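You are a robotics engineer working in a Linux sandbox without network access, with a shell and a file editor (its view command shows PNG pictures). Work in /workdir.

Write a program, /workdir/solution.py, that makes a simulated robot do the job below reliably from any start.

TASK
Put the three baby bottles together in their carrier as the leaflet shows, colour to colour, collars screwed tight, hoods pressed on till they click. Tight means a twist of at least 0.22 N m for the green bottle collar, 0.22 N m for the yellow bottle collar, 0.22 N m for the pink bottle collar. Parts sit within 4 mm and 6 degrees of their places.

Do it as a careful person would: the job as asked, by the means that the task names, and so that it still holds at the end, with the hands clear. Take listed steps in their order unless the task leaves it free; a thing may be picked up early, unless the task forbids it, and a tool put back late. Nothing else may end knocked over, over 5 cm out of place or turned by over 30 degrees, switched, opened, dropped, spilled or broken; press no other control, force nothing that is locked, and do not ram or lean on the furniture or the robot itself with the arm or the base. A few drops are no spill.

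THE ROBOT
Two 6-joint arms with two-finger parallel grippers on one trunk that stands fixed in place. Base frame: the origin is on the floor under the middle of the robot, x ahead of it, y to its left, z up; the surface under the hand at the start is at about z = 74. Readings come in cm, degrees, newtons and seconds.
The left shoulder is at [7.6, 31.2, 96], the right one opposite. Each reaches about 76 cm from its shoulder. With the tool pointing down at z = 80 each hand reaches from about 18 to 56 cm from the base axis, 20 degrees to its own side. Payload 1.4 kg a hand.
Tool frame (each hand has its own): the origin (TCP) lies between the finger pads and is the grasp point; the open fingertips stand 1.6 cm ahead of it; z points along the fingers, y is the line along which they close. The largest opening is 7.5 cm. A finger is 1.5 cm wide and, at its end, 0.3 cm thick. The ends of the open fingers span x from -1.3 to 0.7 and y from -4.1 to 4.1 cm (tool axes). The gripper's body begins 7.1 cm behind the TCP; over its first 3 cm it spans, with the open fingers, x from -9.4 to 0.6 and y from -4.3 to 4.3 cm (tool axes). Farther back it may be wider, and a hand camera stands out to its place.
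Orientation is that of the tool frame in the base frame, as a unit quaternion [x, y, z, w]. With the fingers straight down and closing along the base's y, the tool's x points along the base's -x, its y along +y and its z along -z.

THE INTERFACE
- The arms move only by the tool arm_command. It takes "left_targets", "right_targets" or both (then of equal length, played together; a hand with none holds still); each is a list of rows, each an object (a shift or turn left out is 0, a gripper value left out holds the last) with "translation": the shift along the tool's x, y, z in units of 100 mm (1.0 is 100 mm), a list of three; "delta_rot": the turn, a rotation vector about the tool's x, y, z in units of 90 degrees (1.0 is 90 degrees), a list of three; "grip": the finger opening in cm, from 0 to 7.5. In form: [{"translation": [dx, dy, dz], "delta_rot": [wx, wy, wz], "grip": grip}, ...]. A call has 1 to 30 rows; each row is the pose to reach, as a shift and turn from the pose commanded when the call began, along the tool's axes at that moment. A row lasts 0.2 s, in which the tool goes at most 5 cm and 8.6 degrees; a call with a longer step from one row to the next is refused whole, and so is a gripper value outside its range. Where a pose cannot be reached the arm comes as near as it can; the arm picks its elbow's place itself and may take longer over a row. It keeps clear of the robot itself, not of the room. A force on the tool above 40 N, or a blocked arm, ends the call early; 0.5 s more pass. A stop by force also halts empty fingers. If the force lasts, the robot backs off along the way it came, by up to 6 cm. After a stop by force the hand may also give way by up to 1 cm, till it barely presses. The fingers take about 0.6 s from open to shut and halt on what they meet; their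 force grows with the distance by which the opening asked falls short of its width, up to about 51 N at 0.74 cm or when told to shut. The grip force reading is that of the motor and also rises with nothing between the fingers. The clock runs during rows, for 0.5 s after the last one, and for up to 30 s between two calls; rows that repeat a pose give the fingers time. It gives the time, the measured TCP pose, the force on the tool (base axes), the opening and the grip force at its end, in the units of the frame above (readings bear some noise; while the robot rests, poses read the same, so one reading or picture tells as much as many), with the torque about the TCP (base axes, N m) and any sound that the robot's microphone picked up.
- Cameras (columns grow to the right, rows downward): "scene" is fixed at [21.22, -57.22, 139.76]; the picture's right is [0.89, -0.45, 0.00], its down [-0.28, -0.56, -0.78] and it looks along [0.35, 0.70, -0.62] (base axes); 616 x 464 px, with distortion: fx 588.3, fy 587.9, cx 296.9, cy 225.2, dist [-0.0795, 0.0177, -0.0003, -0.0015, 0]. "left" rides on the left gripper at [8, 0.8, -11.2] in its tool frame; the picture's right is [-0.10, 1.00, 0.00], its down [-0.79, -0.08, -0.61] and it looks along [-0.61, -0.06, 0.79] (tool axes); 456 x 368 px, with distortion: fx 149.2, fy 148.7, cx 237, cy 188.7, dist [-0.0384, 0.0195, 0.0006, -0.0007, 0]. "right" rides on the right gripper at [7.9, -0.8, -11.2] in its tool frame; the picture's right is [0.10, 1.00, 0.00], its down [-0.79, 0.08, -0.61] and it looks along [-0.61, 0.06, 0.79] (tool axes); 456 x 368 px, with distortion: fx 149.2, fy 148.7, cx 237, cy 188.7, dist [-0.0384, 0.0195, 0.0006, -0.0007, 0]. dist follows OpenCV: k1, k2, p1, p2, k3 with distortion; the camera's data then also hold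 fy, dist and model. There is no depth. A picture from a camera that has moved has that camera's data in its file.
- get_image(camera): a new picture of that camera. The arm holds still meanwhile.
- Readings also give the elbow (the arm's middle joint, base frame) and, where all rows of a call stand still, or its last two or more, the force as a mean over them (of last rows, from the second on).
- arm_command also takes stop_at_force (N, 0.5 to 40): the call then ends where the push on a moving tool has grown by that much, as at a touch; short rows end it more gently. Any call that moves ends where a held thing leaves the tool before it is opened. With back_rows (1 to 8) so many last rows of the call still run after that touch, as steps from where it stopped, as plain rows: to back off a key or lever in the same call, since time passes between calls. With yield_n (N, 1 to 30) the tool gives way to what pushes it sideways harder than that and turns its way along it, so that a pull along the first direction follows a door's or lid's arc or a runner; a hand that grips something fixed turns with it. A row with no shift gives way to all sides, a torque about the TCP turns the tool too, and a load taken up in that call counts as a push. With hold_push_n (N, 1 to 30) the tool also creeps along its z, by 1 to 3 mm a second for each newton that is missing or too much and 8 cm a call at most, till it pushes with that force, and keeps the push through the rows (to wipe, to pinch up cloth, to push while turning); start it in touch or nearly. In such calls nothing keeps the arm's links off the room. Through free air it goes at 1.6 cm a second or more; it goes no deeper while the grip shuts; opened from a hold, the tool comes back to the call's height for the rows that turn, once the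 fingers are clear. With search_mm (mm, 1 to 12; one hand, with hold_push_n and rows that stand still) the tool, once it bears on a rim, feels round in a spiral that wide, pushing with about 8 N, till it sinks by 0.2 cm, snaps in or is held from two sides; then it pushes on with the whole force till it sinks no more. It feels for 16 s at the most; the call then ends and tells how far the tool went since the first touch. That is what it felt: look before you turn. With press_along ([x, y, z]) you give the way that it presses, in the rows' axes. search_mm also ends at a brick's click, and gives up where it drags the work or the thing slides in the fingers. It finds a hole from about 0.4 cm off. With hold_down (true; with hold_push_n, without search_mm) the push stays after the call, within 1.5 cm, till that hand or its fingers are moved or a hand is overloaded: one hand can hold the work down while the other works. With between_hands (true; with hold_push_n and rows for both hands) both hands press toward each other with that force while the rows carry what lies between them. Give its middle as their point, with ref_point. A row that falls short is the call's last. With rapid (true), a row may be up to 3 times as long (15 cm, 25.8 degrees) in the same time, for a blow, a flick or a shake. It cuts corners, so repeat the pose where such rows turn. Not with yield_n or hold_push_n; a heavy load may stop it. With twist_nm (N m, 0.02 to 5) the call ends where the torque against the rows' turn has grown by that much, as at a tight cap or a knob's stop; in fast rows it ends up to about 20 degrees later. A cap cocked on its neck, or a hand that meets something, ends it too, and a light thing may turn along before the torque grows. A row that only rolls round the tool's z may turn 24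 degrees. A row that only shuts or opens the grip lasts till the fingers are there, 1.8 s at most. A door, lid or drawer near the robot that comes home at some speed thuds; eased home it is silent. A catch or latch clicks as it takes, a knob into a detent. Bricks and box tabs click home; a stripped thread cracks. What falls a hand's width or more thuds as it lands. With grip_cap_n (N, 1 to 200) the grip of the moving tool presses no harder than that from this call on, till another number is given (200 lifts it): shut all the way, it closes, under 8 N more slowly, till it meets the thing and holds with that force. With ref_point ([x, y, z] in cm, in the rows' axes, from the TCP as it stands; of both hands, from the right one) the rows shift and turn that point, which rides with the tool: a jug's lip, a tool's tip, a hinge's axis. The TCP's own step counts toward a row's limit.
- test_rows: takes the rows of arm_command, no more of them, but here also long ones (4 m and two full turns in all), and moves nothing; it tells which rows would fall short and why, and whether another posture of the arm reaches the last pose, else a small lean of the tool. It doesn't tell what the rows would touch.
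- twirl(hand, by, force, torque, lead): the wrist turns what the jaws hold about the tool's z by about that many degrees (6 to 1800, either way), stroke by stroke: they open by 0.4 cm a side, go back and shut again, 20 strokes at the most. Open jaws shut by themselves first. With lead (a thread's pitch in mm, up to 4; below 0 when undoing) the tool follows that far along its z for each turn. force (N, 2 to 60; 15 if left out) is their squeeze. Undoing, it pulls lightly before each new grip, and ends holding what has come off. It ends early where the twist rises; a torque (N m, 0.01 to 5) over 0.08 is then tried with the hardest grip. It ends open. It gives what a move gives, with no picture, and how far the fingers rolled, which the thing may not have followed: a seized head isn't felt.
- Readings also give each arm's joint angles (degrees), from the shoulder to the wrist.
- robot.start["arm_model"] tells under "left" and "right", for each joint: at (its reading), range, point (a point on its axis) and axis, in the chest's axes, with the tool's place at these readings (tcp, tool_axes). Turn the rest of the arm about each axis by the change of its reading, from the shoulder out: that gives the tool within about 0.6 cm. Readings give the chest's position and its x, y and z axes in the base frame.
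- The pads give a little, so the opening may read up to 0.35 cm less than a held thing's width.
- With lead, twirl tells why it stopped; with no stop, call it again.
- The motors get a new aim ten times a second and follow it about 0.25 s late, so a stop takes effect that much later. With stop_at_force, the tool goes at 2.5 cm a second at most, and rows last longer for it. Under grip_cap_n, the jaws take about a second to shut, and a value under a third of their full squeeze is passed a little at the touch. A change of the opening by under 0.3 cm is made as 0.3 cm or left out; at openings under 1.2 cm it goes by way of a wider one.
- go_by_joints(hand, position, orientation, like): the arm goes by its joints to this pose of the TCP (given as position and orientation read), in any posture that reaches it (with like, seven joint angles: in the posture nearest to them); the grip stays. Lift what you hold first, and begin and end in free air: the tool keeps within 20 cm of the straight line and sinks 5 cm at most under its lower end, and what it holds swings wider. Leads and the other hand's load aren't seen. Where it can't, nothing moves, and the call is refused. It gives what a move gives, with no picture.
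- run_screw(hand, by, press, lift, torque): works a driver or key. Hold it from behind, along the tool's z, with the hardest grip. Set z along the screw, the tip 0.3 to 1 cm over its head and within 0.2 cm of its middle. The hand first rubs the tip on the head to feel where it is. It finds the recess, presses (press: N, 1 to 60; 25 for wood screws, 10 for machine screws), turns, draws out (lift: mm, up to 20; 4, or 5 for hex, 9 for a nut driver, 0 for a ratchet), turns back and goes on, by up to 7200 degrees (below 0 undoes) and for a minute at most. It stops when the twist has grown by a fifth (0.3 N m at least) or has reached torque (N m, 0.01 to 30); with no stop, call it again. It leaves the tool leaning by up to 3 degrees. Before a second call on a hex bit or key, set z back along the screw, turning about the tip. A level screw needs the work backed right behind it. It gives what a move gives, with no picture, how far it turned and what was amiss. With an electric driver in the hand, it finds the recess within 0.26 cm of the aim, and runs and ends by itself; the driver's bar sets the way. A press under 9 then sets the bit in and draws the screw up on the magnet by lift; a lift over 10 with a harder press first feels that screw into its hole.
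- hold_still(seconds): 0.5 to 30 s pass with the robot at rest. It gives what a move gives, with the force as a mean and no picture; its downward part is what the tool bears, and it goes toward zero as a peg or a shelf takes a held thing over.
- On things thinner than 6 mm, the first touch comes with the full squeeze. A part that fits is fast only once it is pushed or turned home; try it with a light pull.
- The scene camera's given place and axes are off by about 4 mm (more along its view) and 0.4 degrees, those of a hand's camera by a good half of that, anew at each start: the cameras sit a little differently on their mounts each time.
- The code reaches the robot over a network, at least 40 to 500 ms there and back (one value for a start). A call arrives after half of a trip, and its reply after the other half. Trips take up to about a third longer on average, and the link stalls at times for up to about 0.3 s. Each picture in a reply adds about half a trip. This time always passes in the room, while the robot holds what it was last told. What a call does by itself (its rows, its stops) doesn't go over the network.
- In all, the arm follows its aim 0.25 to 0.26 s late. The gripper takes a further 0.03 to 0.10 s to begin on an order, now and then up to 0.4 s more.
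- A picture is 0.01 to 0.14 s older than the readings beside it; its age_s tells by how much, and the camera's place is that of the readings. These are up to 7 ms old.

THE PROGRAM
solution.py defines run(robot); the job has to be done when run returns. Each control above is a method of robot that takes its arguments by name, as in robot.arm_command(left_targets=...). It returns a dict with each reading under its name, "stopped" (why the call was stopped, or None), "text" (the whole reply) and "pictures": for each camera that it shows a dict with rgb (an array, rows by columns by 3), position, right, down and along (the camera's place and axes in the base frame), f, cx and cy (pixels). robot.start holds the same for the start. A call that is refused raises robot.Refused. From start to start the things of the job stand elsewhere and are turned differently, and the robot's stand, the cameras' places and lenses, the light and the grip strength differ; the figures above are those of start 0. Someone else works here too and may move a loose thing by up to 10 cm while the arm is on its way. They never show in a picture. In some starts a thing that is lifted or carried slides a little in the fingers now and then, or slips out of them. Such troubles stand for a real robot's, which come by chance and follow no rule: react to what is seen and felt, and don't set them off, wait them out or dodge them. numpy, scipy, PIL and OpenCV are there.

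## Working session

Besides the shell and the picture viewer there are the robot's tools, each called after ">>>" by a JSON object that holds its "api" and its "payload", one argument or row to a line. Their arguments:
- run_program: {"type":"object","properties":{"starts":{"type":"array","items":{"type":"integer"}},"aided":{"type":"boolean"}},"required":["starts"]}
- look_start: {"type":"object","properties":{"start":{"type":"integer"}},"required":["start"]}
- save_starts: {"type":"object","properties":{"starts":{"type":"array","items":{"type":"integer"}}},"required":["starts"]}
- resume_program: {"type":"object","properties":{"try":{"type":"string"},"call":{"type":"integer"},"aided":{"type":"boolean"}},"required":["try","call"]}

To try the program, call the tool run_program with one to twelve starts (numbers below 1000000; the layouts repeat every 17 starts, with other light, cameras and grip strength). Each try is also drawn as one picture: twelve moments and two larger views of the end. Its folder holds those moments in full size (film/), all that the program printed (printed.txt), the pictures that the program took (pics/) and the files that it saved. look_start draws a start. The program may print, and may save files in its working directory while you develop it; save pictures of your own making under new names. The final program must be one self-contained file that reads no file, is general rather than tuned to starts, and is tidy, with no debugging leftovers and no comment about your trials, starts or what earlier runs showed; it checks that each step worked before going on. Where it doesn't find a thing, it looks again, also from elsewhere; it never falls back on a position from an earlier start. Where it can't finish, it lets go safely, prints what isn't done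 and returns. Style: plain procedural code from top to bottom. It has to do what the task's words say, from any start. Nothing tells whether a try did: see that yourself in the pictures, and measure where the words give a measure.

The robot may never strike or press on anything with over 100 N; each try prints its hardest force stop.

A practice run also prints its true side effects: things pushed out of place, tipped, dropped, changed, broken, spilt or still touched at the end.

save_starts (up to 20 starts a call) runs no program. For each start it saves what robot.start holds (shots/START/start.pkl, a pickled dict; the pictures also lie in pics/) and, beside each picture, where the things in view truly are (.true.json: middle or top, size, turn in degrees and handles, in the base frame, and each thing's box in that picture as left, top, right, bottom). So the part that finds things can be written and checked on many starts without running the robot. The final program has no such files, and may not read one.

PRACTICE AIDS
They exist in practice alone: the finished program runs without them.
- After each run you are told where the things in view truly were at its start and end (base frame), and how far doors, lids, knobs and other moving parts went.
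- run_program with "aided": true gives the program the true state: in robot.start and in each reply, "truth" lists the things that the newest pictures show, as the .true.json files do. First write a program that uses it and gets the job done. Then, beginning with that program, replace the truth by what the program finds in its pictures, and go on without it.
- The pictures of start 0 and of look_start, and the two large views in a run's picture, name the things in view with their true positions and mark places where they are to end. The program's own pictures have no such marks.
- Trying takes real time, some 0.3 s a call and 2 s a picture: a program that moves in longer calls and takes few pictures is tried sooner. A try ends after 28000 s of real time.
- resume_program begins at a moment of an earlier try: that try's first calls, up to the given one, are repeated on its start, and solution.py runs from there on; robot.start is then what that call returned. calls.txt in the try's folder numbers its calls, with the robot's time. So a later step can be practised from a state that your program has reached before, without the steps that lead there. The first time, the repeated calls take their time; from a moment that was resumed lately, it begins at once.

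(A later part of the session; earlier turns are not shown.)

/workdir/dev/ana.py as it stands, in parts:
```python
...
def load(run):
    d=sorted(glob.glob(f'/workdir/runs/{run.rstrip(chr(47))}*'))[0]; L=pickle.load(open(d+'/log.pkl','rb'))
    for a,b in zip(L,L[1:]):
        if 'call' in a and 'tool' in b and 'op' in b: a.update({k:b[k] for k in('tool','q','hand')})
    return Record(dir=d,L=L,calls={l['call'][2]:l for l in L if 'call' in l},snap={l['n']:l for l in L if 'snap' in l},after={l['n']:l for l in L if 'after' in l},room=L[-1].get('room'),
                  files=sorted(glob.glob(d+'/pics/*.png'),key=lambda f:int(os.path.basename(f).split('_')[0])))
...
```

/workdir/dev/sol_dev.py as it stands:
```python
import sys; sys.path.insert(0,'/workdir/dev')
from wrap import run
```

```bash
cd /workdir; cat src/h_task.py
```

```text
# ---------------------------------------------------------------- what handling does to the estimate

def take_hold(job, part, hand):
    """Take in that the fingers have shut on a part and centred it between them."""
    height = part.grip.height
    hand_over(job, part, hand)
    shake(job, part, [.04, .3, .04, 2, 1])
    job.mean[part.slots[5]] = part.grip.squash
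    loosen(job, part.slots[5:], [.45 * part.grip.squash])
    foot, axes = own_pose(job, part)
    rows = np.zeros((2, len(job.mean)))
    rows[0, part.slots[[1, 3]]], rows[1, part.slots[3]] = (1, -np.radians(height)), -1
    pin(job, rows, [-(foot + height * axes[:, 2])[1], -np.degrees(axes[1, 2])], [.03, .7])
    part.over, part.play = None, SLIDING * [1, 1, 1, 1, 2.5 if part.kind == 'vent' else 1]


def leave_on_seat(job, part):
    """Take in that a part has been let go over its seat."""
    foot, axes = seat_pose(job, part.kind, part.target)
    restate(job, part, None, foot, axes[:, 2], part_twists(job, part.target))
    shake(job, part, SEATED / 2)
    part.over, part.play, part.seen, part.doubted = part.target, SEATED, False, False
    part.seatings += 1


def merge(job, part):
    """From now on a seated part counts as one with its bottle; the bottle stands level in its ring."""
    target = part.target
    if part.kind == 'bottle':
        part.rest, part.play, part.over = TABLE + POCKET_FLOOR, STANDING, None
        (foot, axes), twists = part_pose(job, part), part_twists(job, part)
        rows = np.vstack([twists[2] + np.cross(twists[3:].T, foot)[:, 2], np.degrees(twists[3:5])])
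        pin(job, rows, np.r_[part.rest - foot[2], np.degrees(np.cross(axes[:, 2], UP)[:2])], UNEVEN[2:5])
        part.pieces['ring'] = part.colour, -POCKET_FLOOR
        job.targets[part.colour] = part
    else:
        target.pieces[part.kind] = part.colour, SEAT[part.kind].height
    job.parts.remove(target if part.kind == 'bottle' else part)


def sits_right(job, part):
    """Whether a part has been seen on its seat, straight and all the way down."""
    if not part.over or not part.seen or part.doubted:
        return False
    (foot, axes), (own_foot, own_axes) = seat_pose(job, part.kind, part.over), part_pose(job, part)
    miss, tilt = own_foot - foot, angle_between(own_axes[:, 2], axes[:, 2])
    if part.kind == 'vent':  # only its top shows, and once that is down the neck centres it
        miss += GRIP['vent'].height * (own_axes[:, 2] - axes[:, 2])
        return np.hypot(*miss[:2]) < .9 and miss[2] < .7
    return np.hypot(*miss[:2]) < .4 and miss[2] < .5 and tilt < SEAT[part.kind].tilt * (.5 + .5 * part.seatings)


# ---------------------------------------------------------------- handling parts

# Shifts (along the hand and across it) that are tried in turn when a part catches on its way in.
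FEELS = [(0, 0), (.2, 0), (-.2, 0), (0, .2), (0, -.2), (.35, 0), (-.35, 0)]
COLLAR_TRAVEL, COLLAR_TURN = .5, 600        # how far a collar sinks, and about how far it turns
SCREW_PUSH, TIGHT_TWIST = 16, .3


def confirm(job, hand, part, place):
    """Look, and make sure that the part is still about at this place."""
    look(job, hand)
    if misfits(part, .22):
        doubt(job, part)
    if part.doubted:
        raise RuntimeError(f'{name(part)} is not to be seen where it was')
    if np.linalg.norm(part_pose(job, part)[0] - place) > 1.5:
        raise RuntimeError(f'{name(part)} has moved')


def confirm_held(job, part):
    if job.arms[part.hand].opening < .5:
        raise RuntimeError(f'{name(part)} is not in the fingers')


def pick(job, part, plan):
    """Take a part and lift it out, unless it turns out to sit right already."""
    stance, grip, place = plan.stance, part.grip, part_pose(job, part)[0]
    hand = stance.hand

    def pose(height):
        position, frame = pose_for(stance.hold, *part_pose(job, part), stance.yaw)
        return position + height * stance.way, frame

    travel(job, hand, *pose(grip.lift), opening=grip.width + ROOM_TO_TAKE)
    confirm(job, hand, part, place)
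    if sits_right(job, part):
        return
    if not fits(part, 0):
        doubt(job, part)
        raise RuntimeError(f'{name(part)} does not show')
    settle(job, hand, *pose(grip.lift), .6)
    for height in (.6 * grip.lift, .5):
        nudge(job, hand, *pose(height), stop_at_force=20)
    for height in (0, .15, .3):
        confirm(job, hand, part, place)
        settle(job, hand, *pose(height), .13)
        set_fingers(job, hand, 0, grip.force)
        if -grip.give < job.arms[hand].opening - grip.width < .38:
            break
        set_fingers(job, hand, grip.width + ROOM_TO_TAKE)
        shake(job, part, part.play / 3)
    else:
        doubt(job, part)
        raise RuntimeError(f'the fingers missed {name(part)}')
    foot, axes = part_pose(job, part)
    if part.kind == 'vent' and is_upright(axes) and not part.over:
        job.sockets[part] = foot
    take_hold(job, part, hand)
    part.detour, part.offers, job.snapped = plan.detour, 0, False
    withdraw(job, hand, (grip.lift - 1) * stance.way)
    shake(job, part, part.play / 5)
    look(job, hand)
    look(job, 'scene')
    confirm_held(job, part)


def let_go(job, hand, part):
    """Open the fingers, rise clear and look at how the part has come to rest."""
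    set_fingers(job, hand, part.grip.width + ROOM_TO_LEAVE)
    withdraw(job, hand, max(3.5, SOLID[part.kind][-1, 1] - part.grip.height + 1) * UP)
    look(job, hand)


def set_down(job, part):
    """Put the held part down at the first of its resting poses that the hand can get to."""
    hand, grip = part.hand, part.grip
    lying = abs(actual_hold(job, part)[1][2]) < .65

    def hold():
        return standing_hold(part.kind, actual_hold(job, part)) if is_upright(axes) else actual_hold(job, part)

    poses, stance = part.detour + resting_poses(job, part, lying) + hanging_poses(job, part), None
    while poses and not stance:
        foot, axes = poses.pop(0)
        options = stances(job, hand, hold(), foot + UP, axes, grip.width + ROOM_TO_LEAVE, obstacles(job), 2)
        stance = cheapest(options.values())
    part.detour = poses
    if not stance:
        raise RuntimeError(f'there is no room to put {name(part)} down')
    clear = 5.2 if part.kind == 'vent' and is_upright(axes) else 1
    travel(job, hand, *pose_for(hold(), foot + (clear + 2) * UP, axes, stance.yaw))
    look(job, hand)
    confirm_held(job, part)
    settle(job, hand, *pose_for(hold(), foot + (clear + .5) * UP, axes, stance.yaw), .2, hold()[0])
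    if lower(job, hand, *pose_for(hold(), foot, axes, stance.yaw), np.arange(clear, -.3, -.6)) > 1:
        raise RuntimeError(f'{name(part)} meets something on the way down')
    relax(job, hand)
    put_at(job, part, foot, axes, .5)
    part.relays, part.detour, part.styles_tried = part.relays + 1, [], []
    let_go(job, hand, part)


def insert(job, part):
    """Line the held part up over its seat by sight, lower it, feeling about if it catches, and let it go."""
    hand, target, seat, width = part.hand, part.target, SEAT[part.kind], part.grip.width
    place = part_pose(job, target)[0]
    stance = cheapest(stances(job, hand, actual_hold(job, part), *seat_pose(job, part.kind, target),
                              width + ROOM_TO_LEAVE, obstacles(job, [target]), seat.hover).values())
    part.offers += 1
    if not stance or part.offers > 3:
        part.detour = resting_poses(job, part, False)
        raise RuntimeError(f'{name(part)} can not be seated as it is held')

    def pose(above, shift=(0, 0)):
        position, frame = pose_for(actual_hold(job, part), *seat_pose(job, part.kind, target, above), stance.yaw)
        return position + np.cross(frame[:, 1], UP) * shift[0] + frame[:, 1] * shift[1], frame

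    travel(job, hand, *pose(seat.hover))
    look(job, 'scene')
    confirm(job, hand, target, place)
    confirm_held(job, part)
    settle(job, hand, *pose(seat.hover), .35, actual_hold(job, part)[0])
    nudge(job, hand, *pose(seat.last + .3), stop_at_force=20)
    for shift in FEELS:
        confirm(job, hand, target, place)
        confirm_held(job, part)
        settle(job, hand, *pose(seat.last, shift), seat.tolerance, actual_hold(job, part)[0])
        reached = lower(job, hand, *pose(0, shift), seat.steps)
        shake_carrier(job, .06)
        if reached < seat.home:
            break
        shake(job, part, part.play / 3)
        nudge(job, hand, *pose(seat.last))
    else:
        part.detour = resting_poses(job, part, False)
        raise RuntimeError(f'{name(part)} catches on the way in')
    if part.kind == 'collar':
        press(job, hand, [tool_pose(job, hand)], 12)
    relax(job, hand)
    leave_on_seat(job, part)
    let_go(job, hand, part)
    look(job, 'scene')
    if not sits_right(job, part):
        raise RuntimeError(f'{name(part)} does not sit right')


def screw(job, bottle):
    """Turn a collar in strokes till it is tight, pressing so that the bottle can't spin."""
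    stroke, place = plan_stroke(job, bottle), part_pose(job, bottle)[0]
    hand, arm, width = stroke.hand, job.arms[stroke.hand], GRIP['collar'].width

    def pose(angle, above=0):
        foot, axes = part_pose(job, bottle)
        return pose_for(stroke.hold, foot + (bottle.pieces['collar'][1] + above) * axes[:, 2], axes, stroke.yaw - angle)

    def sweep(start, end):
        return [pose(angle) for angle in np.linspace(start, end, 2 + int(abs(end - start) / 7.6))[1:]]

    travel(job, hand, *pose(0, 4), opening=width + ROOM_TO_LEAVE)
    confirm(job, hand, bottle, place)
    settle(job, hand, *pose(0, 4), .4)
    for above in (2, .3):
        nudge(job, hand, *pose(0, above), stop_at_force=20)
    while not bottle.tight:
        if bottle.turned > 3 * COLLAR_TURN:
            raise RuntimeError(f'the {bottle.colour} collar does not get tight')
        confirm(job, hand, bottle, place)
        settle(job, hand, *pose(0), .12)
        set_fingers(job, hand, 0, 40)
        if abs(arm.opening - width) > .5:
            raise RuntimeError(f'the fingers missed the {bottle.colour} collar')
        angle, lead, push = 0, arm.lead, SCREW_PUSH + 6 * ramp(bottle.turned, 700, 900)
        press(job, hand, [pose(0)], push)
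        while angle < stroke.span and not bottle.tight:
            step = min(stroke.span - angle, 30 if bottle.turned < .9 * COLLAR_TURN else 15)
            press(job, hand, sweep(angle, angle + step), push, stride=4)
            angle, bottle.turned = angle + step, bottle.turned + step
            bottle.twists.append(arm.torque[2])
            twist = arm.torque[2] - np.median(bottle.twists[:12])  # the first readings show the joints' friction
            bottle.tight = bottle.turned > .75 * COLLAR_TURN and twist > TIGHT_TWIST
        sunk = COLLAR_TRAVEL * min(1, bottle.turned / COLLAR_TURN)
        bottle.pieces['collar'] = bottle.colour, SEAT['collar'].height - sunk
        shake_carrier(job, .06)
        relax(job, hand)
        set_fingers(job, hand, width + ROOM_TO_LEAVE)
        if not bottle.tight:
            command(job, hand, [joints_for(job, hand, *back) + lead for back in sweep(angle, 0)], stride=4)
    withdraw(job, hand, 3 * UP)
    return True


def press_hood(job, bottle):
    """Press on the top of a hood with the shut fingers till it clicks."""
    if job.snapped:
        return True
    stance, place = plan_press(job, bottle), part_pose(job, bottle)[0]
    hand = stance.hand

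    def pose(above):
        return pose_for(stance.hold, *seat_pose(job, 'hood', bottle, above), stance.yaw)

    travel(job, hand, *pose(3))
    confirm(job, hand, bottle, place)
    set_fingers(job, hand, 0, 20)
    settle(job, hand, *pose(1), .15)
    lower(job, hand, *pose(0), (.3, -.2, -.7, -1.2))
    for force in range(12, 40, 5):
        if not job.snapped:
            press(job, hand, [pose(0)], force, rest=2)
    shake_carrier(job, .06)
    relax(job, hand)
    withdraw(job, hand, 2 * UP)
    if not job.snapped:
        raise RuntimeError(f'the {bottle.colour} hood did not click')
    return True


# ---------------------------------------------------------------- after trouble

def note_slip(job, part):
    """Take in that a part has left the fingers: it has fallen on its seat or has to be sought."""
    foot = part_pose(job, part)[0]
    if np.hypot(*(foot - part_pose(job, part.target)[0])[:2]) < 1.5:
        leave_on_seat(job, part)
    else:
        put_at(job, part, np.r_[foot[:2], part.rest], EYE)
        doubt(job, part)
    part.detour = []


def back_out(job, hand):
    """Let go of what is not being carried, and rise straight up till the hand and its load are clear."""
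    arm, load = job.arms[hand], held_by(job, hand)
    if load:
        set_fingers(job, hand, 0, load.grip.force)
        shake(job, load, load.play / 2)
        if arm.opening < .5:
            note_slip(job, load)
    else:
        set_fingers(job, hand, arm.asked or arm.opening + ROOM_TO_LEAVE)
    position, frame = tool_pose(job, hand)
    points, cylinders = hand_points(job, arm.opening, held_by(job, hand)), obstacles(job)
    for rise in range(13):
        q = joints_for(job, hand, position + rise * UP, frame)
        if joint_slack(q) < .1 or clearance(job, arm_points(job, hand, q, points), cylinders) > 1.2:
            break
    if rise:
        withdraw(job, hand, (rise - 1) * UP)


def recover(job):
    """Get the hand clear, seek what is in doubt and put down what is not to be carried on."""
    if job.upset and job.working:
        back_out(job, job.working)
    job.upset = None
    if any(part.doubted for part in job.parts):
        survey(job)
    for part in job.parts:
        if part.doubted and part.over:  # it is nowhere on the table, so it may be on its seat still
            leave_on_seat(job, part)
        if part.hand and part.detour:
            set_down(job, part)


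def attempt(job, action, *arguments):
    """Try an action once. Returns whether it has done what it is for."""
    try:
        recover(job)
        return action(job, *arguments)
    except RuntimeError as trouble:
        print('Trouble:', trouble)
        job.upset = trouble
        return False


def insist(job, action, *arguments):
    """Try an action till it works; after some tries the last trouble is raised."""
    if not any(attempt(job, action, *arguments) for _ in range(5)):
        raise job.upset


# ---------------------------------------------------------------- the job

MOST_TRIES = 12


def new_part(job, kind, colour):
    return Record(
        # what it is, and what is known of it
        kind=kind, colour=colour, pieces={kind: (colour, 0)}, rest=TABLE + STAND_FLOOR * (kind == 'vent'),
        slots=add_unknowns(job, UNEVEN), known=False, doubted=False, seen=False, shown=0, fit=0,
        # the hand that holds it, the seat that it lies on, and where it is bound for
        grip=GRIP.get(kind), hand=None, over=None, target=None, detour=[],
        # what has been done with it so far
        tries=0, offers=0, relays=0, seatings=0, styles_tried=[], turned=0, twists=[], tight=False)


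def new_job(robot):
    job = Record(robot=robot, reply=robot.start, mean=np.zeros(0), cov=np.zeros((0, 0)), arms={}, cameras={},
                 parts=[], targets={}, sockets={}, room=np.full(ROOM_SIZE, 99.), spread=None,
                 surveys=0, working=None, snapped=False, upset=None)
    job.cameras['scene'] = add_unknowns(job, SCENE_CAMERA_SPREAD)
    for hand in SIDE:
        job.cameras[hand] = add_unknowns(job, HAND_CAMERA_SPREAD)
        job.arms[hand] = Record(slots=add_unknowns(job, ARM_SPREAD), q=np.zeros(6), asked=OPEN)
    for kind in ('ring',) + STEPS:
        for colour in {'vent': ['blue'] * 3, 'teat': ['white'] * 3}.get(kind, COLOURS):
            job.parts.append(new_part(job, kind, colour))
    read(job, robot.start)
    for arm in job.arms.values():
        aim_afresh(arm)
    return job


def find_everything(job):
    """Survey the table, and note what else stands on it."""
    pictures = survey(job)
    for part in job.parts:
        if part.doubted:
            raise RuntimeError(f'{name(part)} is not to be found')
    map_room(job, pictures)
    feet = {part: part_pose(job, part)[0] for part in job.parts}
    job.spread = ConvexHull([foot[:2] for foot in feet.values()]).equations
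    job.sockets = {part: foot for part, foot in feet.items() if part.kind == 'vent'}
    job.targets = {ring.colour: ring for ring in sorted(feet, key=lambda part: -feet[part][0]) if ring.kind == 'ring'}
    return True


def plan_and_pick(job, part, aside=False):
    for needed in (part, part.target):
        if needed.doubted:
            raise RuntimeError(f'{name(needed)} is not to be found')
    plan = plan_grip(job, part, aside)
    part.styles_tried.append(plan.style)
    pick(job, part, plan)


def move_aside(job, part):
    plan_and_pick(job, part, aside=True)
    set_down(job, part)


def bring_on(job, part):
    """Bring a part one leg nearer to its seat. Returns whether it sits there."""
    if not part.hand and not sits_right(job, part):
        plan_and_pick(job, part)
    if part.hand:
        (set_down if part.detour else insert)(job, part)
    return sits_right(job, part)


def clear_the_way(job):
    """Move the parts aside that the bottles in the carrier would shield."""
    for part in job.parts:
        if part.kind in STEPS[2:] and not part.relays and will_be_blocked(job, part):
            part.target = job.targets.get(part.colour, next(iter(job.targets.values())))
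            attempt(job, move_aside, part)


def next_part(job, kind):
    """The part of this kind to go on with, given its target; None once all are seated.
    The far bottle is served first, and a part that keeps failing waits for the others."""
    open_targets = [target for target in job.targets.values() if kind not in target.pieces]
    parts = [part for part in job.parts if part.kind == kind and part not in job.targets.values()]
    for part in parts:
        taken = [other.over for other in parts if other is not part]
        part.target = part.over or next(target for target in open_targets if target not in taken
                                        and (target.colour == part.colour or part.colour not in COLOURS))
    return min(parts, default=None, key=lambda part: (
        not part.hand, not part.over, part.tries // 3, open_targets.index(part.target), part_pose(job, part)[0][0]))


def carry_out(job, kind):
    """Do one step of the leaflet on all three bottles."""
    finish = {'collar': screw, 'hood': press_hood}.get(kind)
    while part := next_part(job, kind):
        if kind == 'bottle' and not part.tries:
            clear_the_way(job)
        part.tries += 1
        if part.tries > MOST_TRIES:
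            raise RuntimeError(f'{name(part)} does not get onto its seat')
        if attempt(job, bring_on, part):
            merge(job, part)
            if finish:
                insist(job, finish, part.target)


def stand_back(job):
    """Put down whatever is held, and take the hands away."""
    for part in job.parts:
        if part.hand:
            set_down(job, part)
    for hand in SIDE:
        park(job, hand)
    return True


def run(robot):
    job, left = new_job(robot), list(STEPS)
    try:
        insist(job, find_everything)
        for kind in STEPS:
            carry_out(job, kind)
            left.remove(kind)
        print('All three bottles are put together.')
    except RuntimeError as trouble:
        print(f'Not done: the {"s, ".join(left)}s ({trouble}).')
    if not any(attempt(job, stand_back) for _ in range(3)):
        print('The hands could not be taken away.')
```

```bash
cd /workdir; cmp dev/prog.py dev/final.py; cp dev/sol_dev.py solution.py
```

```text
dev/prog.py dev/final.py differ: byte 29165, line 594
```

>>> {"api": "run_program", "payload": {
  "starts": [1003],
  "aided": true
}}

```text
start 1003: the program ran to its end; ended at 1674 s after 783 calls; force stops 0; side effects: none; picture: runs/058_start1003/film.png
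truly, at the start (base frame, cm): bottle carrier middle [46.8, 16.6, 75.9], turned -94.0 degrees; green sleeved bottle middle [30.2, 36.8, 79.6], turned 136.0 degrees; vent tube middle [44.1, 54.0, 79.3], turned -124.0 degrees; teat middle [70.2, -11.4, 76.1], turned -161.0 degrees; yellow sleeved bottle middle [34.9, 24.6, 79.6], turned 127.0 degrees; vent tube middle [49.4, 50.3, 79.3], turned -124.0 degrees; teat middle [43.9, -8.5, 76.1], turned -168.0 degrees; pink sleeved bottle middle [45.5, 34.2, 79.6], turned 1.0 degrees; vent tube middle [54.8, 46.6, 79.3], turned -124.0 degrees; teat middle [57.9, 15.2, 76.1], turned 32.0 degrees; green bottle collar middle [59.4, 7.8, 75.3], turned 24.0 degrees; green bottle hood middle [36.4, 4.2, 76.0], turned -42.0 degrees; yellow bottle collar middle [35.6, 13.7, 75.3], turned 121.0 degrees; yellow bottle hood middle [32.0, -8.0, 76.0], turned -63.0 degrees; pink bottle collar middle [59.4, -11.5, 75.3], turned -70.0 degrees; pink bottle hood middle [58.1, -2.9, 76.0], turned 66.0 degrees
truly, at the end (base frame, cm): bottle carrier middle [46.8, 16.6, 75.9], turned -94.0 degrees; green sleeved bottle middle [47.4, 24.6, 80.3], turned 109.0 degrees; vent tube middle [47.4, 24.5, 81.9], turned -133.0 degrees; yellow sleeved bottle middle [46.8, 16.7, 80.3], turned 106.0 degrees; vent tube middle [46.8, 16.7, 81.9], turned -174.0 degrees; pink sleeved bottle middle [46.4, 8.7, 80.3], turned -68.0 degrees; vent tube middle [46.3, 8.6, 81.9], turned 169.0 degrees; green bottle collar middle [47.4, 24.6, 86.2], turned -170.0 degrees; green bottle hood middle [47.4, 24.6, 88.9], turned -1.0 degrees; yellow bottle collar middle [46.8, 16.7, 86.2], turned -161.0 degrees; yellow bottle hood middle [46.8, 16.7, 88.9], turned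 -48.0 degrees; pink bottle collar middle [46.4, 8.7, 86.2], turned 55.0 degrees; pink bottle hood middle [46.4, 8.7, 88.9], turned 82.0 degrees; teal baby t-shirt middle [49.0, -55.7, 76.0], its own corners (two of the hem, then the upper outer ends) [[46.7, -57.0, 74.1], [41.6, -49.7, 75.0], [44.9, -53.6, 74.8], [56.9, -62.4, 74.1]], the middle of its top edge [49.2, -44.0, 74.2], 32% lying open; drying stand middle [49.4, 50.4, 76.5], turned -125.0 degrees
Trouble: the yellow collar is not to be seen where it was
All three bottles are put together.
```

```bash
cd /workdir; cp dev/final.py solution.py; diff dev/prog.py dev/final.py; grep -n "TROUBLE\|DOUBT\|stray" runs/058_start1003/trace.txt | cut -c1-220 | head -40; cat dev/tr.sh; cat dev/ana.py
```

```text
594c594
<     return Record(piece=piece, points=points, normals=normals, scale=scale, rows=rows, offset=offset, clarity=clarity, bias=np.c_[way, np.ones(len(way))])
---
>     return Record(piece=piece, rows=rows, offset=offset, clarity=clarity, bias=np.c_[way, np.ones(len(way))])
756d755
<             group[i].score = table[i, j]
5:11   look left  stray ry:42/0.4
17:32   look scene bottle* 38/0.88 tilt 0.3/0 e[-0.72  0.19  0.03] stray rg:46/0.3 ry:48/0.1 rp:24/0.0
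20:36   look scene bottle* 33/0.85 tilt 1.2/1 e[-0.72  0.13 -0.06] | ring 36/0.24 tilt 0.1/0 e[-0.86  0.14 -0.03] | REL [ 0.14 -0.01 -0.03] | off [-0.43  0.14  6.57] stray rg:36/0.2 ry:48/0.1 rp:24/0.0
25:52   look scene bottle 16/0.73 tilt 0.7/0 e[-0.85  0.06 -0.06] | ring 10/0.90 tilt 0.1/0 e[-0.85  0.13 -0.04] | REL [ 0.   -0.07 -0.03] | off [ 0.01 -0.01 -0.03] stray ry:48/0.1 rp:24/0.0
32:63   look scene bottle* 38/0.87 tilt 1.0/1 e[-0.75  0.14 -0.03] stray ry:48/0.1 rp:24/0.0
35:66   look scene bottle* 32/0.74 tilt 0.8/1 e[-0.74  0.12  0.04] | ring 37/0.06 tilt 0.1/0 e[-0.81  0.11  0.04] | REL [ 0.06  0.   -0.01] | off [ 0.12 -0.26  6.69] stray ry:37/0.1 rp:24/0.0
40:85   look scene bottle 16/0.31 tilt 1.2/0 e[-0.82  0.12  0.03] | ring 11/0.09 tilt 0.1/0 e[-0.77  0.1   0.04] | REL [-0.05  0.02 -0.02] | off [-0.01  0.01 -0.02] stray ry:11/0.1 rp:24/0.0 by:16/0.3
47:96   look scene bottle* 38/0.91 tilt 0.3/0 e[-0.81  0.08  0.12] stray rp:24/0.0 by:16/0.3
50:100   look scene bottle* 35/0.66 tilt 1.0/1 e[-0.75  0.11  0.15] | ring 16/0.00 tilt 0.1/0 e[-0.78  0.11  0.02] | REL [ 0.03 -0.    0.14] | off [0.09 0.19 6.94] stray rp:16/0.0 by:10/0.1
55:115   look scene bottle 16/0.00 tilt 0.8/0 e[-0.88  0.09  0.05] | ring 0/0.00 tilt 0.1/0 e[-0.79  0.14  0.02] | REL [-0.1  -0.05  0.03] | off [-0.1  -0.12  0.03] stray by:14/0.2 bp:16/0.0
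63:126   look scene vent* 31/0.66 tilt 2.4/3 e[-0.74  0.13  0.06] stray by:14/0.2 bp:16/0.0
66:129   look scene vent* 36/0.90 tilt 1.4/1 e[-0.64  0.19  0.24] | bottle 13/0.67 tilt 0.1/0 e[-0.78  0.05 -0.02] | REL [0.14 0.14 0.26] | off [-0.37  0.04 10.66] stray by:14/0.2 bp:16/0.0
71:145   look scene vent 14/1.00 tilt 0.8/0 e[-0.78  0.1  -0.02] | bottle 13/0.64 tilt 0.1/0 e[-0.81  0.06 -0.02] | REL [0.03 0.04 0.01] | off [ 0.02 -0.    0.01] stray by:14/0.2 bp:16/0.0
78:156   look scene vent* 33/0.89 tilt 2.6/4 e[-0.75  0.05  0.07] stray by:14/0.2 bp:16/0.0
81:160   look scene vent* 33/0.98 tilt 0.5/2 e[-0.56  0.25  0.14] | bottle 14/0.21 tilt 0.1/0 e[-0.86  0.2  -0.01] | REL [0.3  0.05 0.15] | off [-0.13 -0.07 10.65] stray by:14/0.2 bp:16/0.0
86:176   look scene vent 14/1.00 tilt 0.3/0 e[-0.79  0.07  0.03] | bottle 14/0.21 tilt 0.1/0 e[-0.85  0.18 -0.01] | REL [ 0.06 -0.11  0.03] | off [ 0.05 -0.02  0.03] stray by:14/0.2 bp:16/0.0
93:187   look scene vent* 32/0.94 tilt 3.8/5 e[-0.82  0.04  0.2 ] stray by:14/0.2 bp:16/0.0
96:190   look scene vent* 28/0.96 tilt 1.5/3 e[-0.67  0.26  0.12] | bottle 16/0.00 tilt 0.1/0 e[-0.84  0.09  0.  ] | REL [0.16 0.18 0.12] | off [-0.35  0.01 10.42] stray by:14/0.2 bp:16/0.0
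101:206   look scene vent 10/1.00 tilt 0.4/0 e[-0.76  0.11 -0.04] | bottle 16/0.00 tilt 0.1/0 e[-0.84  0.12  0.  ] | REL [ 0.07 -0.01 -0.04] | off [ 0.08 -0.03 -0.04] stray by:14/0.1 bp:16/0.0
109:220   look scene teat* 7/1.00 tilt 0.8/0 e[-0.74  0.07 -0.06] stray by:14/0.1
112:223   look scene teat* 18/1.00 tilt 1.5/2 e[-0.71 -0.01 -0.29] | bottle 13/0.55 tilt 0.2/0 e[-0.73  0.04 -0.03] | REL [ 0.02 -0.04 -0.26] | off [-0.45 -0.23  3.47] stray by:14/0.2 bp:16/0.0
117:237   look scene teat 32/1.00 tilt 2.0/0 e[-0.75 -0.01 -0.02] | bottle 13/0.59 tilt 0.2/0 e[-0.81 -0.02 -0.03] | REL [0.06 0.01 0.01] | off [0.02 0.02 0.04] stray by:14/0.1 bp:16/0.0
124:252   look scene teat* 9/1.00 tilt 0.4/0 e[-0.76 -0.04 -0.02] stray by:14/0.1 bp:16/0.0
127:255   look scene teat* 7/1.00 tilt 1.7/1 e[-0.72 -0.01 -0.06] | bottle 14/0.14 tilt 0.1/0 e[-0.78  0.09  0.01] | REL [ 0.06 -0.1  -0.07] | off [-0.41 -0.02  3.55] stray by:14/0.1 bp:16/0.0
132:269   look scene teat 28/1.00 tilt 0.5/0 e[-0.68  0.06 -0.05] | bottle 14/0.17 tilt 0.2/0 e[-0.83  0.13  0.01] | REL [ 0.15 -0.07 -0.06] | off [ 0.03 -0.09 -0.04] stray by:14/0.2 bp:16/0.0
139:282   look scene teat* 11/0.55 tilt 1.9/1 e[-0.86  0.02 -0.15] stray cg:10/0.0
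155:313   look scene collar* 6/0.83 tilt 0.2/0 e[-0.76  0.06 -0.07] stray by:13/0.2 bp:16/0.0
158:316   look scene collar* 8/1.00 tilt 1.4/1 e[-0.69  0.19  0.01] | bottle 13/0.55 tilt 0.1/0 e[-0.75  0.05 -0.02] | REL [0.06 0.14 0.04] | off [-0.38 -0.16  7.14] stray by:13/0.2 bp:16/0.0
163:333   look scene collar 13/0.99 tilt 0.3/0 e[-0.79  0.03  0.06] | bottle 13/0.56 tilt 0.1/0 e[-0.8   0.02 -0.02] | REL [0.01 0.02 0.08] | off [0.01 0.02 0.08] stray by:13/0.2 bp:16/0.0
166:336   look left bottle 82/0.93 tilt 0.1/0 e[-0.8   0.04 -0.02] stray cy:53/0.4
234:413   look left collar 96/0.00 tilt 0.1/0 e[ 1.26 -6.57  0.07] stray cy:96/0.0
235:413  DOUBT yellow collar
236:413 TROUBLE the yellow collar is not to be seen where it was
239:418   look scene  stray by:14/0.2 bp:16/0.0
255:447   look scene collar* 12/0.83 tilt 0.1/0 e[-0.89  0.15  0.07] stray by:13/0.2 bp:16/0.0
258:450   look scene collar* 11/0.55 tilt 0.1/0 e[-0.76  0.14 -0.2 ] | bottle 13/0.23 tilt 0.2/0 e[-0.8   0.01 -0.01] | REL [ 0.03  0.13 -0.19] | off [0.22 0.03 7.01] stray by:13/0.2 bp:16/0.0
263:467   look scene collar 11/1.00 tilt 2.1/0 e[-0.89  0.09  0.05] | bottle 13/0.23 tilt 0.2/0 e[-0.91  0.08 -0.01] | REL [0.02 0.01 0.05] | off [ 0.   -0.04  0.06] stray by:13/0.2 bp:16/0.0
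341:555   look scene collar* 0/0.00 tilt 1.2/2 e[-0.73  0.13  0.08] | bottle 10/0.78 tilt 0.4/0 e[-0.84  0.16 -0.  ] | REL [ 0.11 -0.03  0.08] | off [-0.12 -0.28  6.88] stray bg:13/0.0
346:574   look scene collar 10/1.00 tilt 0.7/0 e[-0.81  0.08  0.06] | bottle 10/0.80 tilt 0.4/0 e[-0.79  0.08 -0.  ] | REL [-0.02  0.01  0.06] | off [-0.03 -0.01  0.06] stray bg:14/0.0
472:748   look scene hood* 6/1.00 tilt 1.3/1 e[-0.82  0.14 -0.03] stray bp:10/0.0
awk -v a=$2 -v b=$3 '$1>=a && $1<=b' /workdir/runs/$1/trace.txt | grep -v "STEP\|   F \[" | grep -v "look [a-z]* *$" | cut -c1-${4:-215}
import sys,pickle,glob,os; sys.path.insert(0,'/workdir/dev')
from prog import *
import prog, vis0, vis1
np.set_printoptions(precision=2,suppress=True,linewidth=220)
def load(run):
    d=sorted(glob.glob(f'/workdir/runs/{run.rstrip(chr(47))}*'))[0]; L=pickle.load(open(d+'/log.pkl','rb'))
    for a,b in zip(L,L[1:]):
        if 'call' in a and 'tool' in b and 'op' in b: a.update({k:b[k] for k in('tool','q','hand')})
    return Record(dir=d,L=L,calls={l['call'][2]:l for l in L if 'call' in l},snap={l['n']:l for l in L if 'snap' in l},after={l['n']:l for l in L if 'after' in l},room=L[-1].get('room'),
                  files=sorted(glob.glob(d+'/pics/*.png'),key=lambda f:int(os.path.basename(f).split('_')[0])))
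def reply(R,n):
    l=dict(R.calls[n]); cam=l['call'][1]['camera']
    order=[k for k in sorted(R.calls) if R.calls[k]['call'][0]=='get_image']
    fs=[f for f in R.files if not os.path.basename(f).startswith('000_')]; fs=fs[len(fs)-len(order):]; f=fs[order.index(n)]; assert cam in f,(f,cam)
    l['pictures']={cam:dict(l['pictures'][cam],rgb=cv2.imread(f)[...,::-1].copy())}; return l
def job_at(R,n,which='snap'):
    job=pickle.loads((R.snap if which=='snap' else R.after)[n][which]); job.room=R.room; l=reply(R,n); [vars(p).setdefault('grip',GRIP.get(p.kind)) for p in job.parts]; job.robot=Record(get_image=lambda camera:l); return job,l
def crop(pic,S,centre,half,s,dots=True):
    u,v=project(pic,np.array(centre)); u0,v0=int(u)-half,int(v)-half
    M=np.array([[s,0,-(u0-.5)*s-.5],[0,s,-(v0-.5)*s-.5]],float)
    im=cv2.warpAffine(pic.image.astype(np.uint8),M,(int(2*half*s),)*2,flags=cv2.INTER_CUBIC)
    if dots:
      for x in S:
        for p,c,o in zip(project(pic,x.points),x.clarity,x.offset):
            q=M@np.r_[p,1]; cv2.circle(im,(int(round(q[0])),int(round(q[1]))),1,(255,255,255) if c>.5 and abs(o)<.5 else (0,0,255) if c<=.5 else (255,0,0) if o>0 else (0,255,255),-1)
    return im
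def sightings(job,pic,reach=3):
    pic.eye,pic.axes,ct=camera_pose(job,pic); parts=[p for p in job.parts if p.known]; P=pieces_of(job,parts)
    return [s for s in (measure_piece(job,pic,P,p,part_twists(job,p.part)-ct,reach) for p in P if p.kind!='ring' or len(p.part.pieces)==1) if s]
def view(run,ns,size=480,cols=4,half=None,dz=0,out='view/a.png',dots=True):
    R=load(run); ims=[]
    for n in ns:
        job,l=job_at(R,n,'after'); pic=take_picture(job,l['call'][1]['camera']); S=sightings(job,pic)
        c=tool_pose(job,job.working or 'left')[0]+[0,0,dz]; h=half or 60
        im=crop(pic,S,c,h,size/2/h,dots); cv2.putText(im,str(n),(5,20),0,.7,(255,255,255),2); ims.append(im)
    vis0.sheet(ims,cols,out)
if __name__=='__main__':
    a=sys.argv; view(a[1],[int(x) for x in a[4:]],half=int(a[2]),dz=float(a[3]))
```

```bash
cd /workdir; python3 - <<'E'
import glob,json,os
calls=[l.split() for l in open('runs/057_start1003/calls.txt') if l[0].isdigit()]
fs=sorted(glob.glob('runs/057_start1003/pics/*.json'))
for f in fs:
    n=int(os.path.basename(f)[:3])
    if 395<=n<=570:
        j=json.load(open(f)); print(os.path.basename(f),j['position'],j['along'],j.get('age_s'))
E
head -3 runs/057_start1003/calls.txt; sed -n 395,440p runs/057_start1003/calls.txt | tr '\n' ';'
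```

```text
397_left.json [45.55, 15.58, 97.97] [0.0907, 0.6641, -0.7422] 0.04
408_left.json [45.45, 15.62, 97.88] [0.0908, 0.6627, -0.7434] 0.029
419_left.json [45.58, 15.69, 97.81] [0.1024, 0.6615, -0.7429] 0.023
433_left.json [45.5, 15.67, 97.68] [0.0957, 0.6632, -0.7424] 0.039
445_left.json [28.29, 22.12, 90.09] [0.5087, -0.631, -0.5857] 0.048
449_left.json [28.23, 21.88, 85.44] [0.5087, -0.6285, -0.5885] 0.033
454_left.json [28.16, 21.64, 89.72] [0.5161, -0.6277, -0.5828] 0.04
455_scene.json [-52.98, -122.34, 227.88] [0.4571, 0.6072, -0.6499] 0.063
459_scene.json [-52.98, -122.34, 227.88] [0.4571, 0.6072, -0.6499] 0.058
460_left.json [37.83, 22.56, 103.22] [0.6605, -0.4745, -0.582] 0.021
464_scene.json [-52.98, -122.34, 227.88] [0.4571, 0.6072, -0.6499] 0.069
466_left.json [20.47, 33.97, 110.27] [0.6048, -0.1742, -0.7771] 0.048
468_left.json [30.01, 27.18, 104.93] [0.8967, -0.2371, -0.3738] 0.033
470_left.json [31.48, 9.24, 105.89] [0.6848, -0.591, -0.4265] 0.036
472_left.json [21.37, 8.05, 109.35] [0.4802, -0.5058, -0.7167] 0.036
475_right.json [20.55, -34.39, 109.74] [0.6391, 0.1602, -0.7523] 0.022
477_right.json [30.33, -27.04, 104.9] [0.9155, 0.2272, -0.3322] 0.031
479_right.json [31.04, -8.68, 105.9] [0.7111, 0.5839, -0.3917] 0.051
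481_right.json [20.84, -7.88, 109.05] [0.5108, 0.5124, -0.6903] 0.051
485_scene.json [-52.98, -122.34, 227.88] [0.4571, 0.6072, -0.6499] 0.117
486_left.json [37.84, 22.67, 103.54] [0.6541, -0.4567, -0.603] 0.04
490_scene.json [-52.98, -122.34, 227.88] [0.4571, 0.6072, -0.6499] 0.109
492_left.json [15.74, 41.25, 109.39] [0.6633, 0.22, -0.7153] 0.032
494_left.json [24.46, 33.83, 107.63] [0.8666, 0.0033, -0.499] 0.031
496_left.json [30.95, 13.32, 107.77] [0.8104, -0.3013, -0.5025] 0.026
498_left.json [22.62, 15.79, 110.96] [0.5428, -0.3236, -0.775] 0.024
501_right.json [15.66, -41.57, 109.09] [0.6638, -0.2627, -0.7002] 0.046
503_right.json [24.68, -34.14, 107.36] [0.8926, -0.0133, -0.4507] 0.045
505_right.json [31.01, -13.43, 107.89] [0.829, 0.3107, -0.4649] 0.051
507_right.json [22.23, -15.64, 110.61] [0.5731, 0.3268, -0.7515] 0.029
510_scene.json [-52.98, -122.34, 227.88] [0.4571, 0.6072, -0.6499] 0.056
511_left.json [37.52, 22.87, 103.43] [0.6623, -0.4677, -0.5853] 0.046
515_scene.json [-52.98, -122.34, 227.88] [0.4571, 0.6072, -0.6499] 0.114
517_left.json [20.65, 34.08, 110.09] [0.609, -0.1822, -0.7719] 0.02
519_left.json [30.17, 27.17, 105.09] [0.8916, -0.243, -0.3823] 0.052
521_left.json [31.51, 9.07, 105.97] [0.6895, -0.5864, -0.425] 0.041
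523_left.json [21.68, 8.06, 109.32] [0.477, -0.503, -0.7206] 0.051
526_right.json [20.61, -34.36, 109.72] [0.6379, 0.1707, -0.751] 0.031
528_right.json [30.23, -27.26, 104.84] [0.9147, 0.234, -0.3296] 0.04
530_right.json [31.12, -8.76, 105.74] [0.7155, 0.5811, -0.3878] 0.033
532_right.json [20.88, -7.84, 108.96] [0.5084, 0.5133, -0.6913] 0.033
538_left.json [33.67, 3.65, 88.38] [0.5058, -0.6167, -0.6032] 0.021
547_left.json [33.59, 3.93, 89.65] [0.5195, -0.6187, -0.5892] 0.042
549_left.json [34.2, 3.49, 91.15] [0.4833, -0.5893, -0.6474] 0.05
552_left.json [34.12, 3.35, 86.55] [0.4738, -0.5865, -0.6569] 0.043
558_left.json [34.12, 3.22, 90.66] [0.478, -0.6007, -0.641] 0.037
559_scene.json [-52.98, -122.34, 227.88] [0.4571, 0.6072, -0.6499] 0.077
562_scene.json [-52.98, -122.34, 227.88] [0.4571, 0.6072, -0.6499] 0.111
563_left.json [37.02, 20.0, 104.04] [0.6964, -0.2814, -0.6602] 0.02
566_left.json [37.16, 20.02, 99.66] [0.7125, -0.2768, -0.6448] 0.029
1 3.6 s arm_command
2 8.0 s arm_command
3 8.4 s get_image
395 834.8 s get_image;396 837.0 s arm_command;397 839.0 s arm_command;398 840.5 s arm_command;399 842.0 s arm_command;400 843.9 s arm_command;401 845.6 s arm_command;402 847.7 s arm_command;403 850.2 s arm_command;404 858.0 s arm_command;405 863.1 s arm_command;406 865.6 s arm_command;407 866.0 s get_image;408 869.2 s arm_command;409 872.1 s arm_command;410 872.5 s get_image;411 874.9 s arm_command;412 877.7 s arm_command;413 879.6 s arm_command;414 882.5 s arm_command;415 882.9 s get_image;416 883.7 s get_image;417 886.4 s arm_command;418 889.1 s arm_command;419 891.2 s arm_command;420 891.6 s get_image;421 892.4 s get_image;422 894.0 s arm_command;423 898.6 s arm_command;424 900.6 s arm_command;425 901.0 s get_image;426 904.2 s arm_command;427 904.7 s get_image;428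 908.0 s arm_command;429 908.4 s get_image;430 912.2 s arm_command;431 912.6 s get_image;432 915.7 s arm_command;433 916.1 s get_image;434 921.6 s arm_command;435 924.5 s arm_command;436 924.9 s get_image;437 928.2 s arm_command;438 928.6 s get_image;439 932.2 s arm_command;440 932.6 s get_image;
```

```bash
cd /workdir; cat src/b_est.py; sh dev/tr.sh 058_start1003 436 470
```

```text
# ---------------------------------------------------------------- the estimate

# Spreads of an arm's errors: joint offsets, sag, tool offset, root offset and a wandering rest.
WANDER = np.array([.15, .15, .15, .35, .35, .35])
ARM_SPREAD = np.r_[.4, 1.2, 1.2, 1.5, 1.2, 1.5, .7, 1.2, .5, 2, [.25] * 3, .6, .6, 1.9, [.2] * 3, [.2] * 3, WANDER]
# Spreads of a camera's place, its axes and the shift of edges in its pictures (pixels).
HAND_CAMERA_SPREAD = np.r_[.15, .15, .3, [.25] * 3, .25]
SCENE_CAMERA_SPREAD = np.r_[.4, .4, .7, [.4] * 3, .25]
# A part's unknowns are its shift (3), its tilt (2) and how far the fingers flatten it.
# These are the ways, and the spreads, by which they may change.
STANDING = np.array([.7, .7, 0, 0, 0])
ON_ITS_SIDE = np.array([0, .7, .7, 8, 0])
SEATED = np.array([.4, .4, .6, 12, 12])
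SLIDING = np.array([.2, .06, .7, 1.2, 8])
UNEVEN = np.array([.03, .03, .03, .1, .1, 0])


def add_unknowns(job, spread):
    """Extend the estimate; returns the indices of the new unknowns."""
    first = len(job.mean)
    job.mean = np.r_[job.mean, np.zeros(len(spread))]
    job.cov = np.pad(job.cov, (0, len(spread)))
    slots = np.arange(first, len(job.mean))
    loosen(job, slots, spread)
    return slots


def loosen(job, slots, spread):
    job.cov[slots, slots] += np.square(spread)


def reset(job, slots, spread):
    job.mean[slots] = job.cov[slots] = job.cov[:, slots] = 0
    loosen(job, slots, spread)


def pin(job, rows, misses, spread):
    """Take in that rows @ (a change of the estimate) should come to `misses`."""
    gain = job.cov @ rows.T @ np.linalg.inv(rows @ job.cov @ rows.T + np.diag(np.square(spread)))
    job.mean += gain @ misses
    job.cov -= gain @ rows @ job.cov


def read(job, reply):
    """Take in the readings; the wandering part of an arm's error fades as the arm moves."""
    for hand, arm in job.arms.items():
        frame = Rotation.from_quat(reply[hand + '_orientation']).as_matrix()
        q = inverse(hand, np.array(reply[hand + '_position']), frame)
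        moved, arm.q = q - arm.q, q
        arm.opening = reply[hand + '_opening']
        arm.force, arm.torque = np.array(reply[hand + '_wrist_force']), np.array(reply[hand + '_torque'])
        keep, slots = np.exp(-np.abs(moved).max() / 40), arm.slots[-6:]
        job.mean[slots] *= keep
        job.cov[slots] *= keep
        job.cov[:, slots] *= keep
        loosen(job, slots, WANDER * np.sqrt(1 - keep ** 2))


def arm_errors(hand, q):
    """The tool's pose as read at q, and the twist that each of the arm's errors adds."""
    position, frame, places, axes = forward(hand, q)
    joints = turns(places, axes)
    weight = np.cross(position - frame @ [3.5, 0, 11] - places, -UP)
    weight[1:3] += 1.2 * np.cross(places[3] - places[1:3], -UP)
    weight[1] += 1.2 * np.cross(places[2] - places[1], -UP)
    sag = joints[:, 1:5] * (weight * axes).sum(1)[1:5] / [50, 50, 5, 5]
    offsets = motions(position, frame), motions(places[0], EYE), motions(position, EYE)
    return position, frame, np.hstack([joints, sag, *offsets])


def tool_pose(job, hand, q=None):
    """Where the tool truly is at joint readings q (the present ones if left out)."""
    arm = job.arms[hand]
    position, frame, errors = arm_errors(hand, arm.q if q is None else q)
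    return displaced(position, frame, errors @ job.mean[arm.slots])


def tool_twists(job, hand):
    """How the tool moves with each unknown; nothing moves for no hand."""
    twists = np.zeros((6, len(job.mean)))
    if hand:
        twists[:, job.arms[hand].slots] = arm_errors(hand, job.arms[hand].q)[2]
    return twists


def joints_for(job, hand, position, frame):
    """The joint readings at which the tool truly has this pose."""
    q = inverse(hand, position, frame)
    for _ in range(2):
        read_position, read_frame, errors = arm_errors(hand, q)
        true_position, true_frame = displaced(read_position, read_frame, errors @ job.mean[job.arms[hand].slots])
        q = inverse(hand, position - true_position + read_position, read_frame @ true_frame.T @ frame)
    return q


def carrier_pose(job, hand):
    """The frame that a part's pose is kept in: the tool's if a hand holds it, else the base's."""
    return tool_pose(job, hand) if hand else (np.zeros(3), EYE)


def own_pose(job, part):
    """A part's foot and axes in the frame that it is kept in."""
    change = job.mean[part.slots]
    return part.origin + part.frame @ change[:3], turn(part.frame[:, :2] @ change[3:5]) @ part.frame


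def part_pose(job, part):
    """A part's foot and axes in the base frame."""
    position, frame = carrier_pose(job, part.hand)
    foot, axes = own_pose(job, part)
    return position + frame @ foot, frame @ axes


def part_twists(job, part):
    twists = tool_twists(job, part.hand)
    twists[:, part.slots[:5]] = motions(*part_pose(job, part))[:, :5]
    return twists


def restate(job, part, hand, foot, axis, twists):
    """Give a part this pose, which moves with the unknowns by these twists. From now on it is
    kept in this hand's frame, or with no hand in the base frame."""
    position, frame = carrier_pose(job, hand)
    axes = frame_about(axis, frame[:, 1])
    change = np.eye(len(job.mean))
    change[part.slots[:5]] = np.linalg.solve(motions(foot, axes), twists - tool_twists(job, hand))[:5]
    change[part.slots[5]] = 0
    job.cov = change @ job.cov @ change.T
    job.mean[part.slots] = 0
    part.hand, part.origin, part.frame = hand, frame.T @ (foot - position), frame.T @ axes


def hand_over(job, part, hand):
    foot, axes = part_pose(job, part)
    restate(job, part, hand, foot, axes[:, 2], part_twists(job, part))


def shake(job, part, spread):
    """Allow for the part having shifted, and tilted about the place where it is gripped."""
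    effect = np.eye(5)
    if part.hand:
        effect[0, 4], effect[1, 3] = np.radians(part.grip.height) * np.array([-1, 1])
    job.cov[np.ix_(part.slots[:5], part.slots[:5])] += effect @ np.diag(np.square(spread)) @ effect.T


def shake_carrier(job, spread):
    """Allow for the carrier having shifted and turned with all that is in it."""
    targets = [target for target in job.targets.values() if target.known]
    feet, effect = np.array([part_pose(job, target)[0] for target in targets]), np.zeros((len(job.mean), 3))
    for target, foot in zip(targets, feet):
        moves = np.column_stack([EYE[0], EYE[1], np.cross(UP, foot - feet.mean(0)) / 10])
        effect[target.slots[:3]] = target.frame.T @ moves * spread
        shake(job, target, STANDING * min(spread, .1))
    job.cov += effect @ effect.T


def put_at(job, part, foot, axes, doubt=1):
    """Start the estimate of a part that rests on the table afresh."""
    part.hand, part.over, part.origin, part.frame, part.known = None, None, foot, axes, True
    part.play = STANDING if is_upright(axes) else ON_ITS_SIDE
    reset(job, part.slots, UNEVEN)
    shake(job, part, doubt * part.play)


def camera_pose(job, picture):
    """Where the camera of a picture just taken truly is, and how it moves with each unknown."""
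    eye, axes = picture.given
    twists = tool_twists(job, picture.hand)
    if picture.hand:
        read_position, read_frame = forward(picture.hand, job.arms[picture.hand].q)[:2]
        position, frame = tool_pose(job, picture.hand)
        eye, axes = position + frame @ read_frame.T @ (eye - read_position), frame @ read_frame.T @ axes
    mount = motions(eye, axes)
    twists[:, picture.slots[:6]] = mount
    return (*displaced(eye, axes, mount @ job.mean[picture.slots[:6]]), twists)


438   look left collar 92/0.95 tilt 0.0/0 e[-0.79  0.08  0.03]
441   look left collar 76/0.94 tilt 0.0/0 e[-0.79  0.08  0.03]
446   look left collar* 46/0.99 tilt 0.2/0 e[-0.91  0.16  0.07]
447   look scene collar* 12/0.83 tilt 0.1/0 e[-0.89  0.15  0.07] stray by:13/0.2 bp:16/0.0
447  picked 4.51
447  insert
450   look scene collar* 11/0.55 tilt 0.1/0 e[-0.76  0.14 -0.2 ] | bottle 13/0.23 tilt 0.2/0 e[-0.8   0.01 -0.01] | REL [ 0.03  0.13 -0.19] | off [0.22 0.03 7.01] stray by:13/0.2 bp:16/0.0
451   look left collar* 44/0.91 tilt 0.2/0 e[-0.82  0.12 -0.05] | bottle 16/0.81 tilt 0.2/0 e[-0.79  0.01 -0.01] | REL [-0.03  0.11 -0.04] | off [0.16 0.01 7.16]
453   look left collar* 34/0.88 tilt 0.6/0 e[-0.77  0.1   0.02] | bottle 24/0.78 tilt 0.2/0 e[-0.79  0.02 -0.01] | REL [0.02 0.08 0.02] | off [-0.21  0.08  2.82]
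460   lower reached -0.01 F [ 3.2 -0.9  8.4]
466   look left collar 51/0.98 tilt 1.8/0 e[-0.86  0.06  0.02] | bottle 20/0.75 tilt 0.2/0 e[-0.9   0.07 -0.01] | REL [ 0.04 -0.01  0.03] | off [ 0.01 -0.04  0.03]
467   look scene collar 11/1.00 tilt 2.1/0 e[-0.89  0.09  0.05] | bottle 13/0.23 tilt 0.2/0 e[-0.91  0.08 -0.01] | REL [0.02 0.01 0.05] | off [ 0.   -0.04  0.06] stray by:13/0.2 bp:16/0.0
467 SCREW yellow
467  stroke left lean 15 yaw 45 span 120 cost 3.4
469   look left bottle 70/0.86 tilt 0.2/0 e[-0.9   0.05 -0.01]
```

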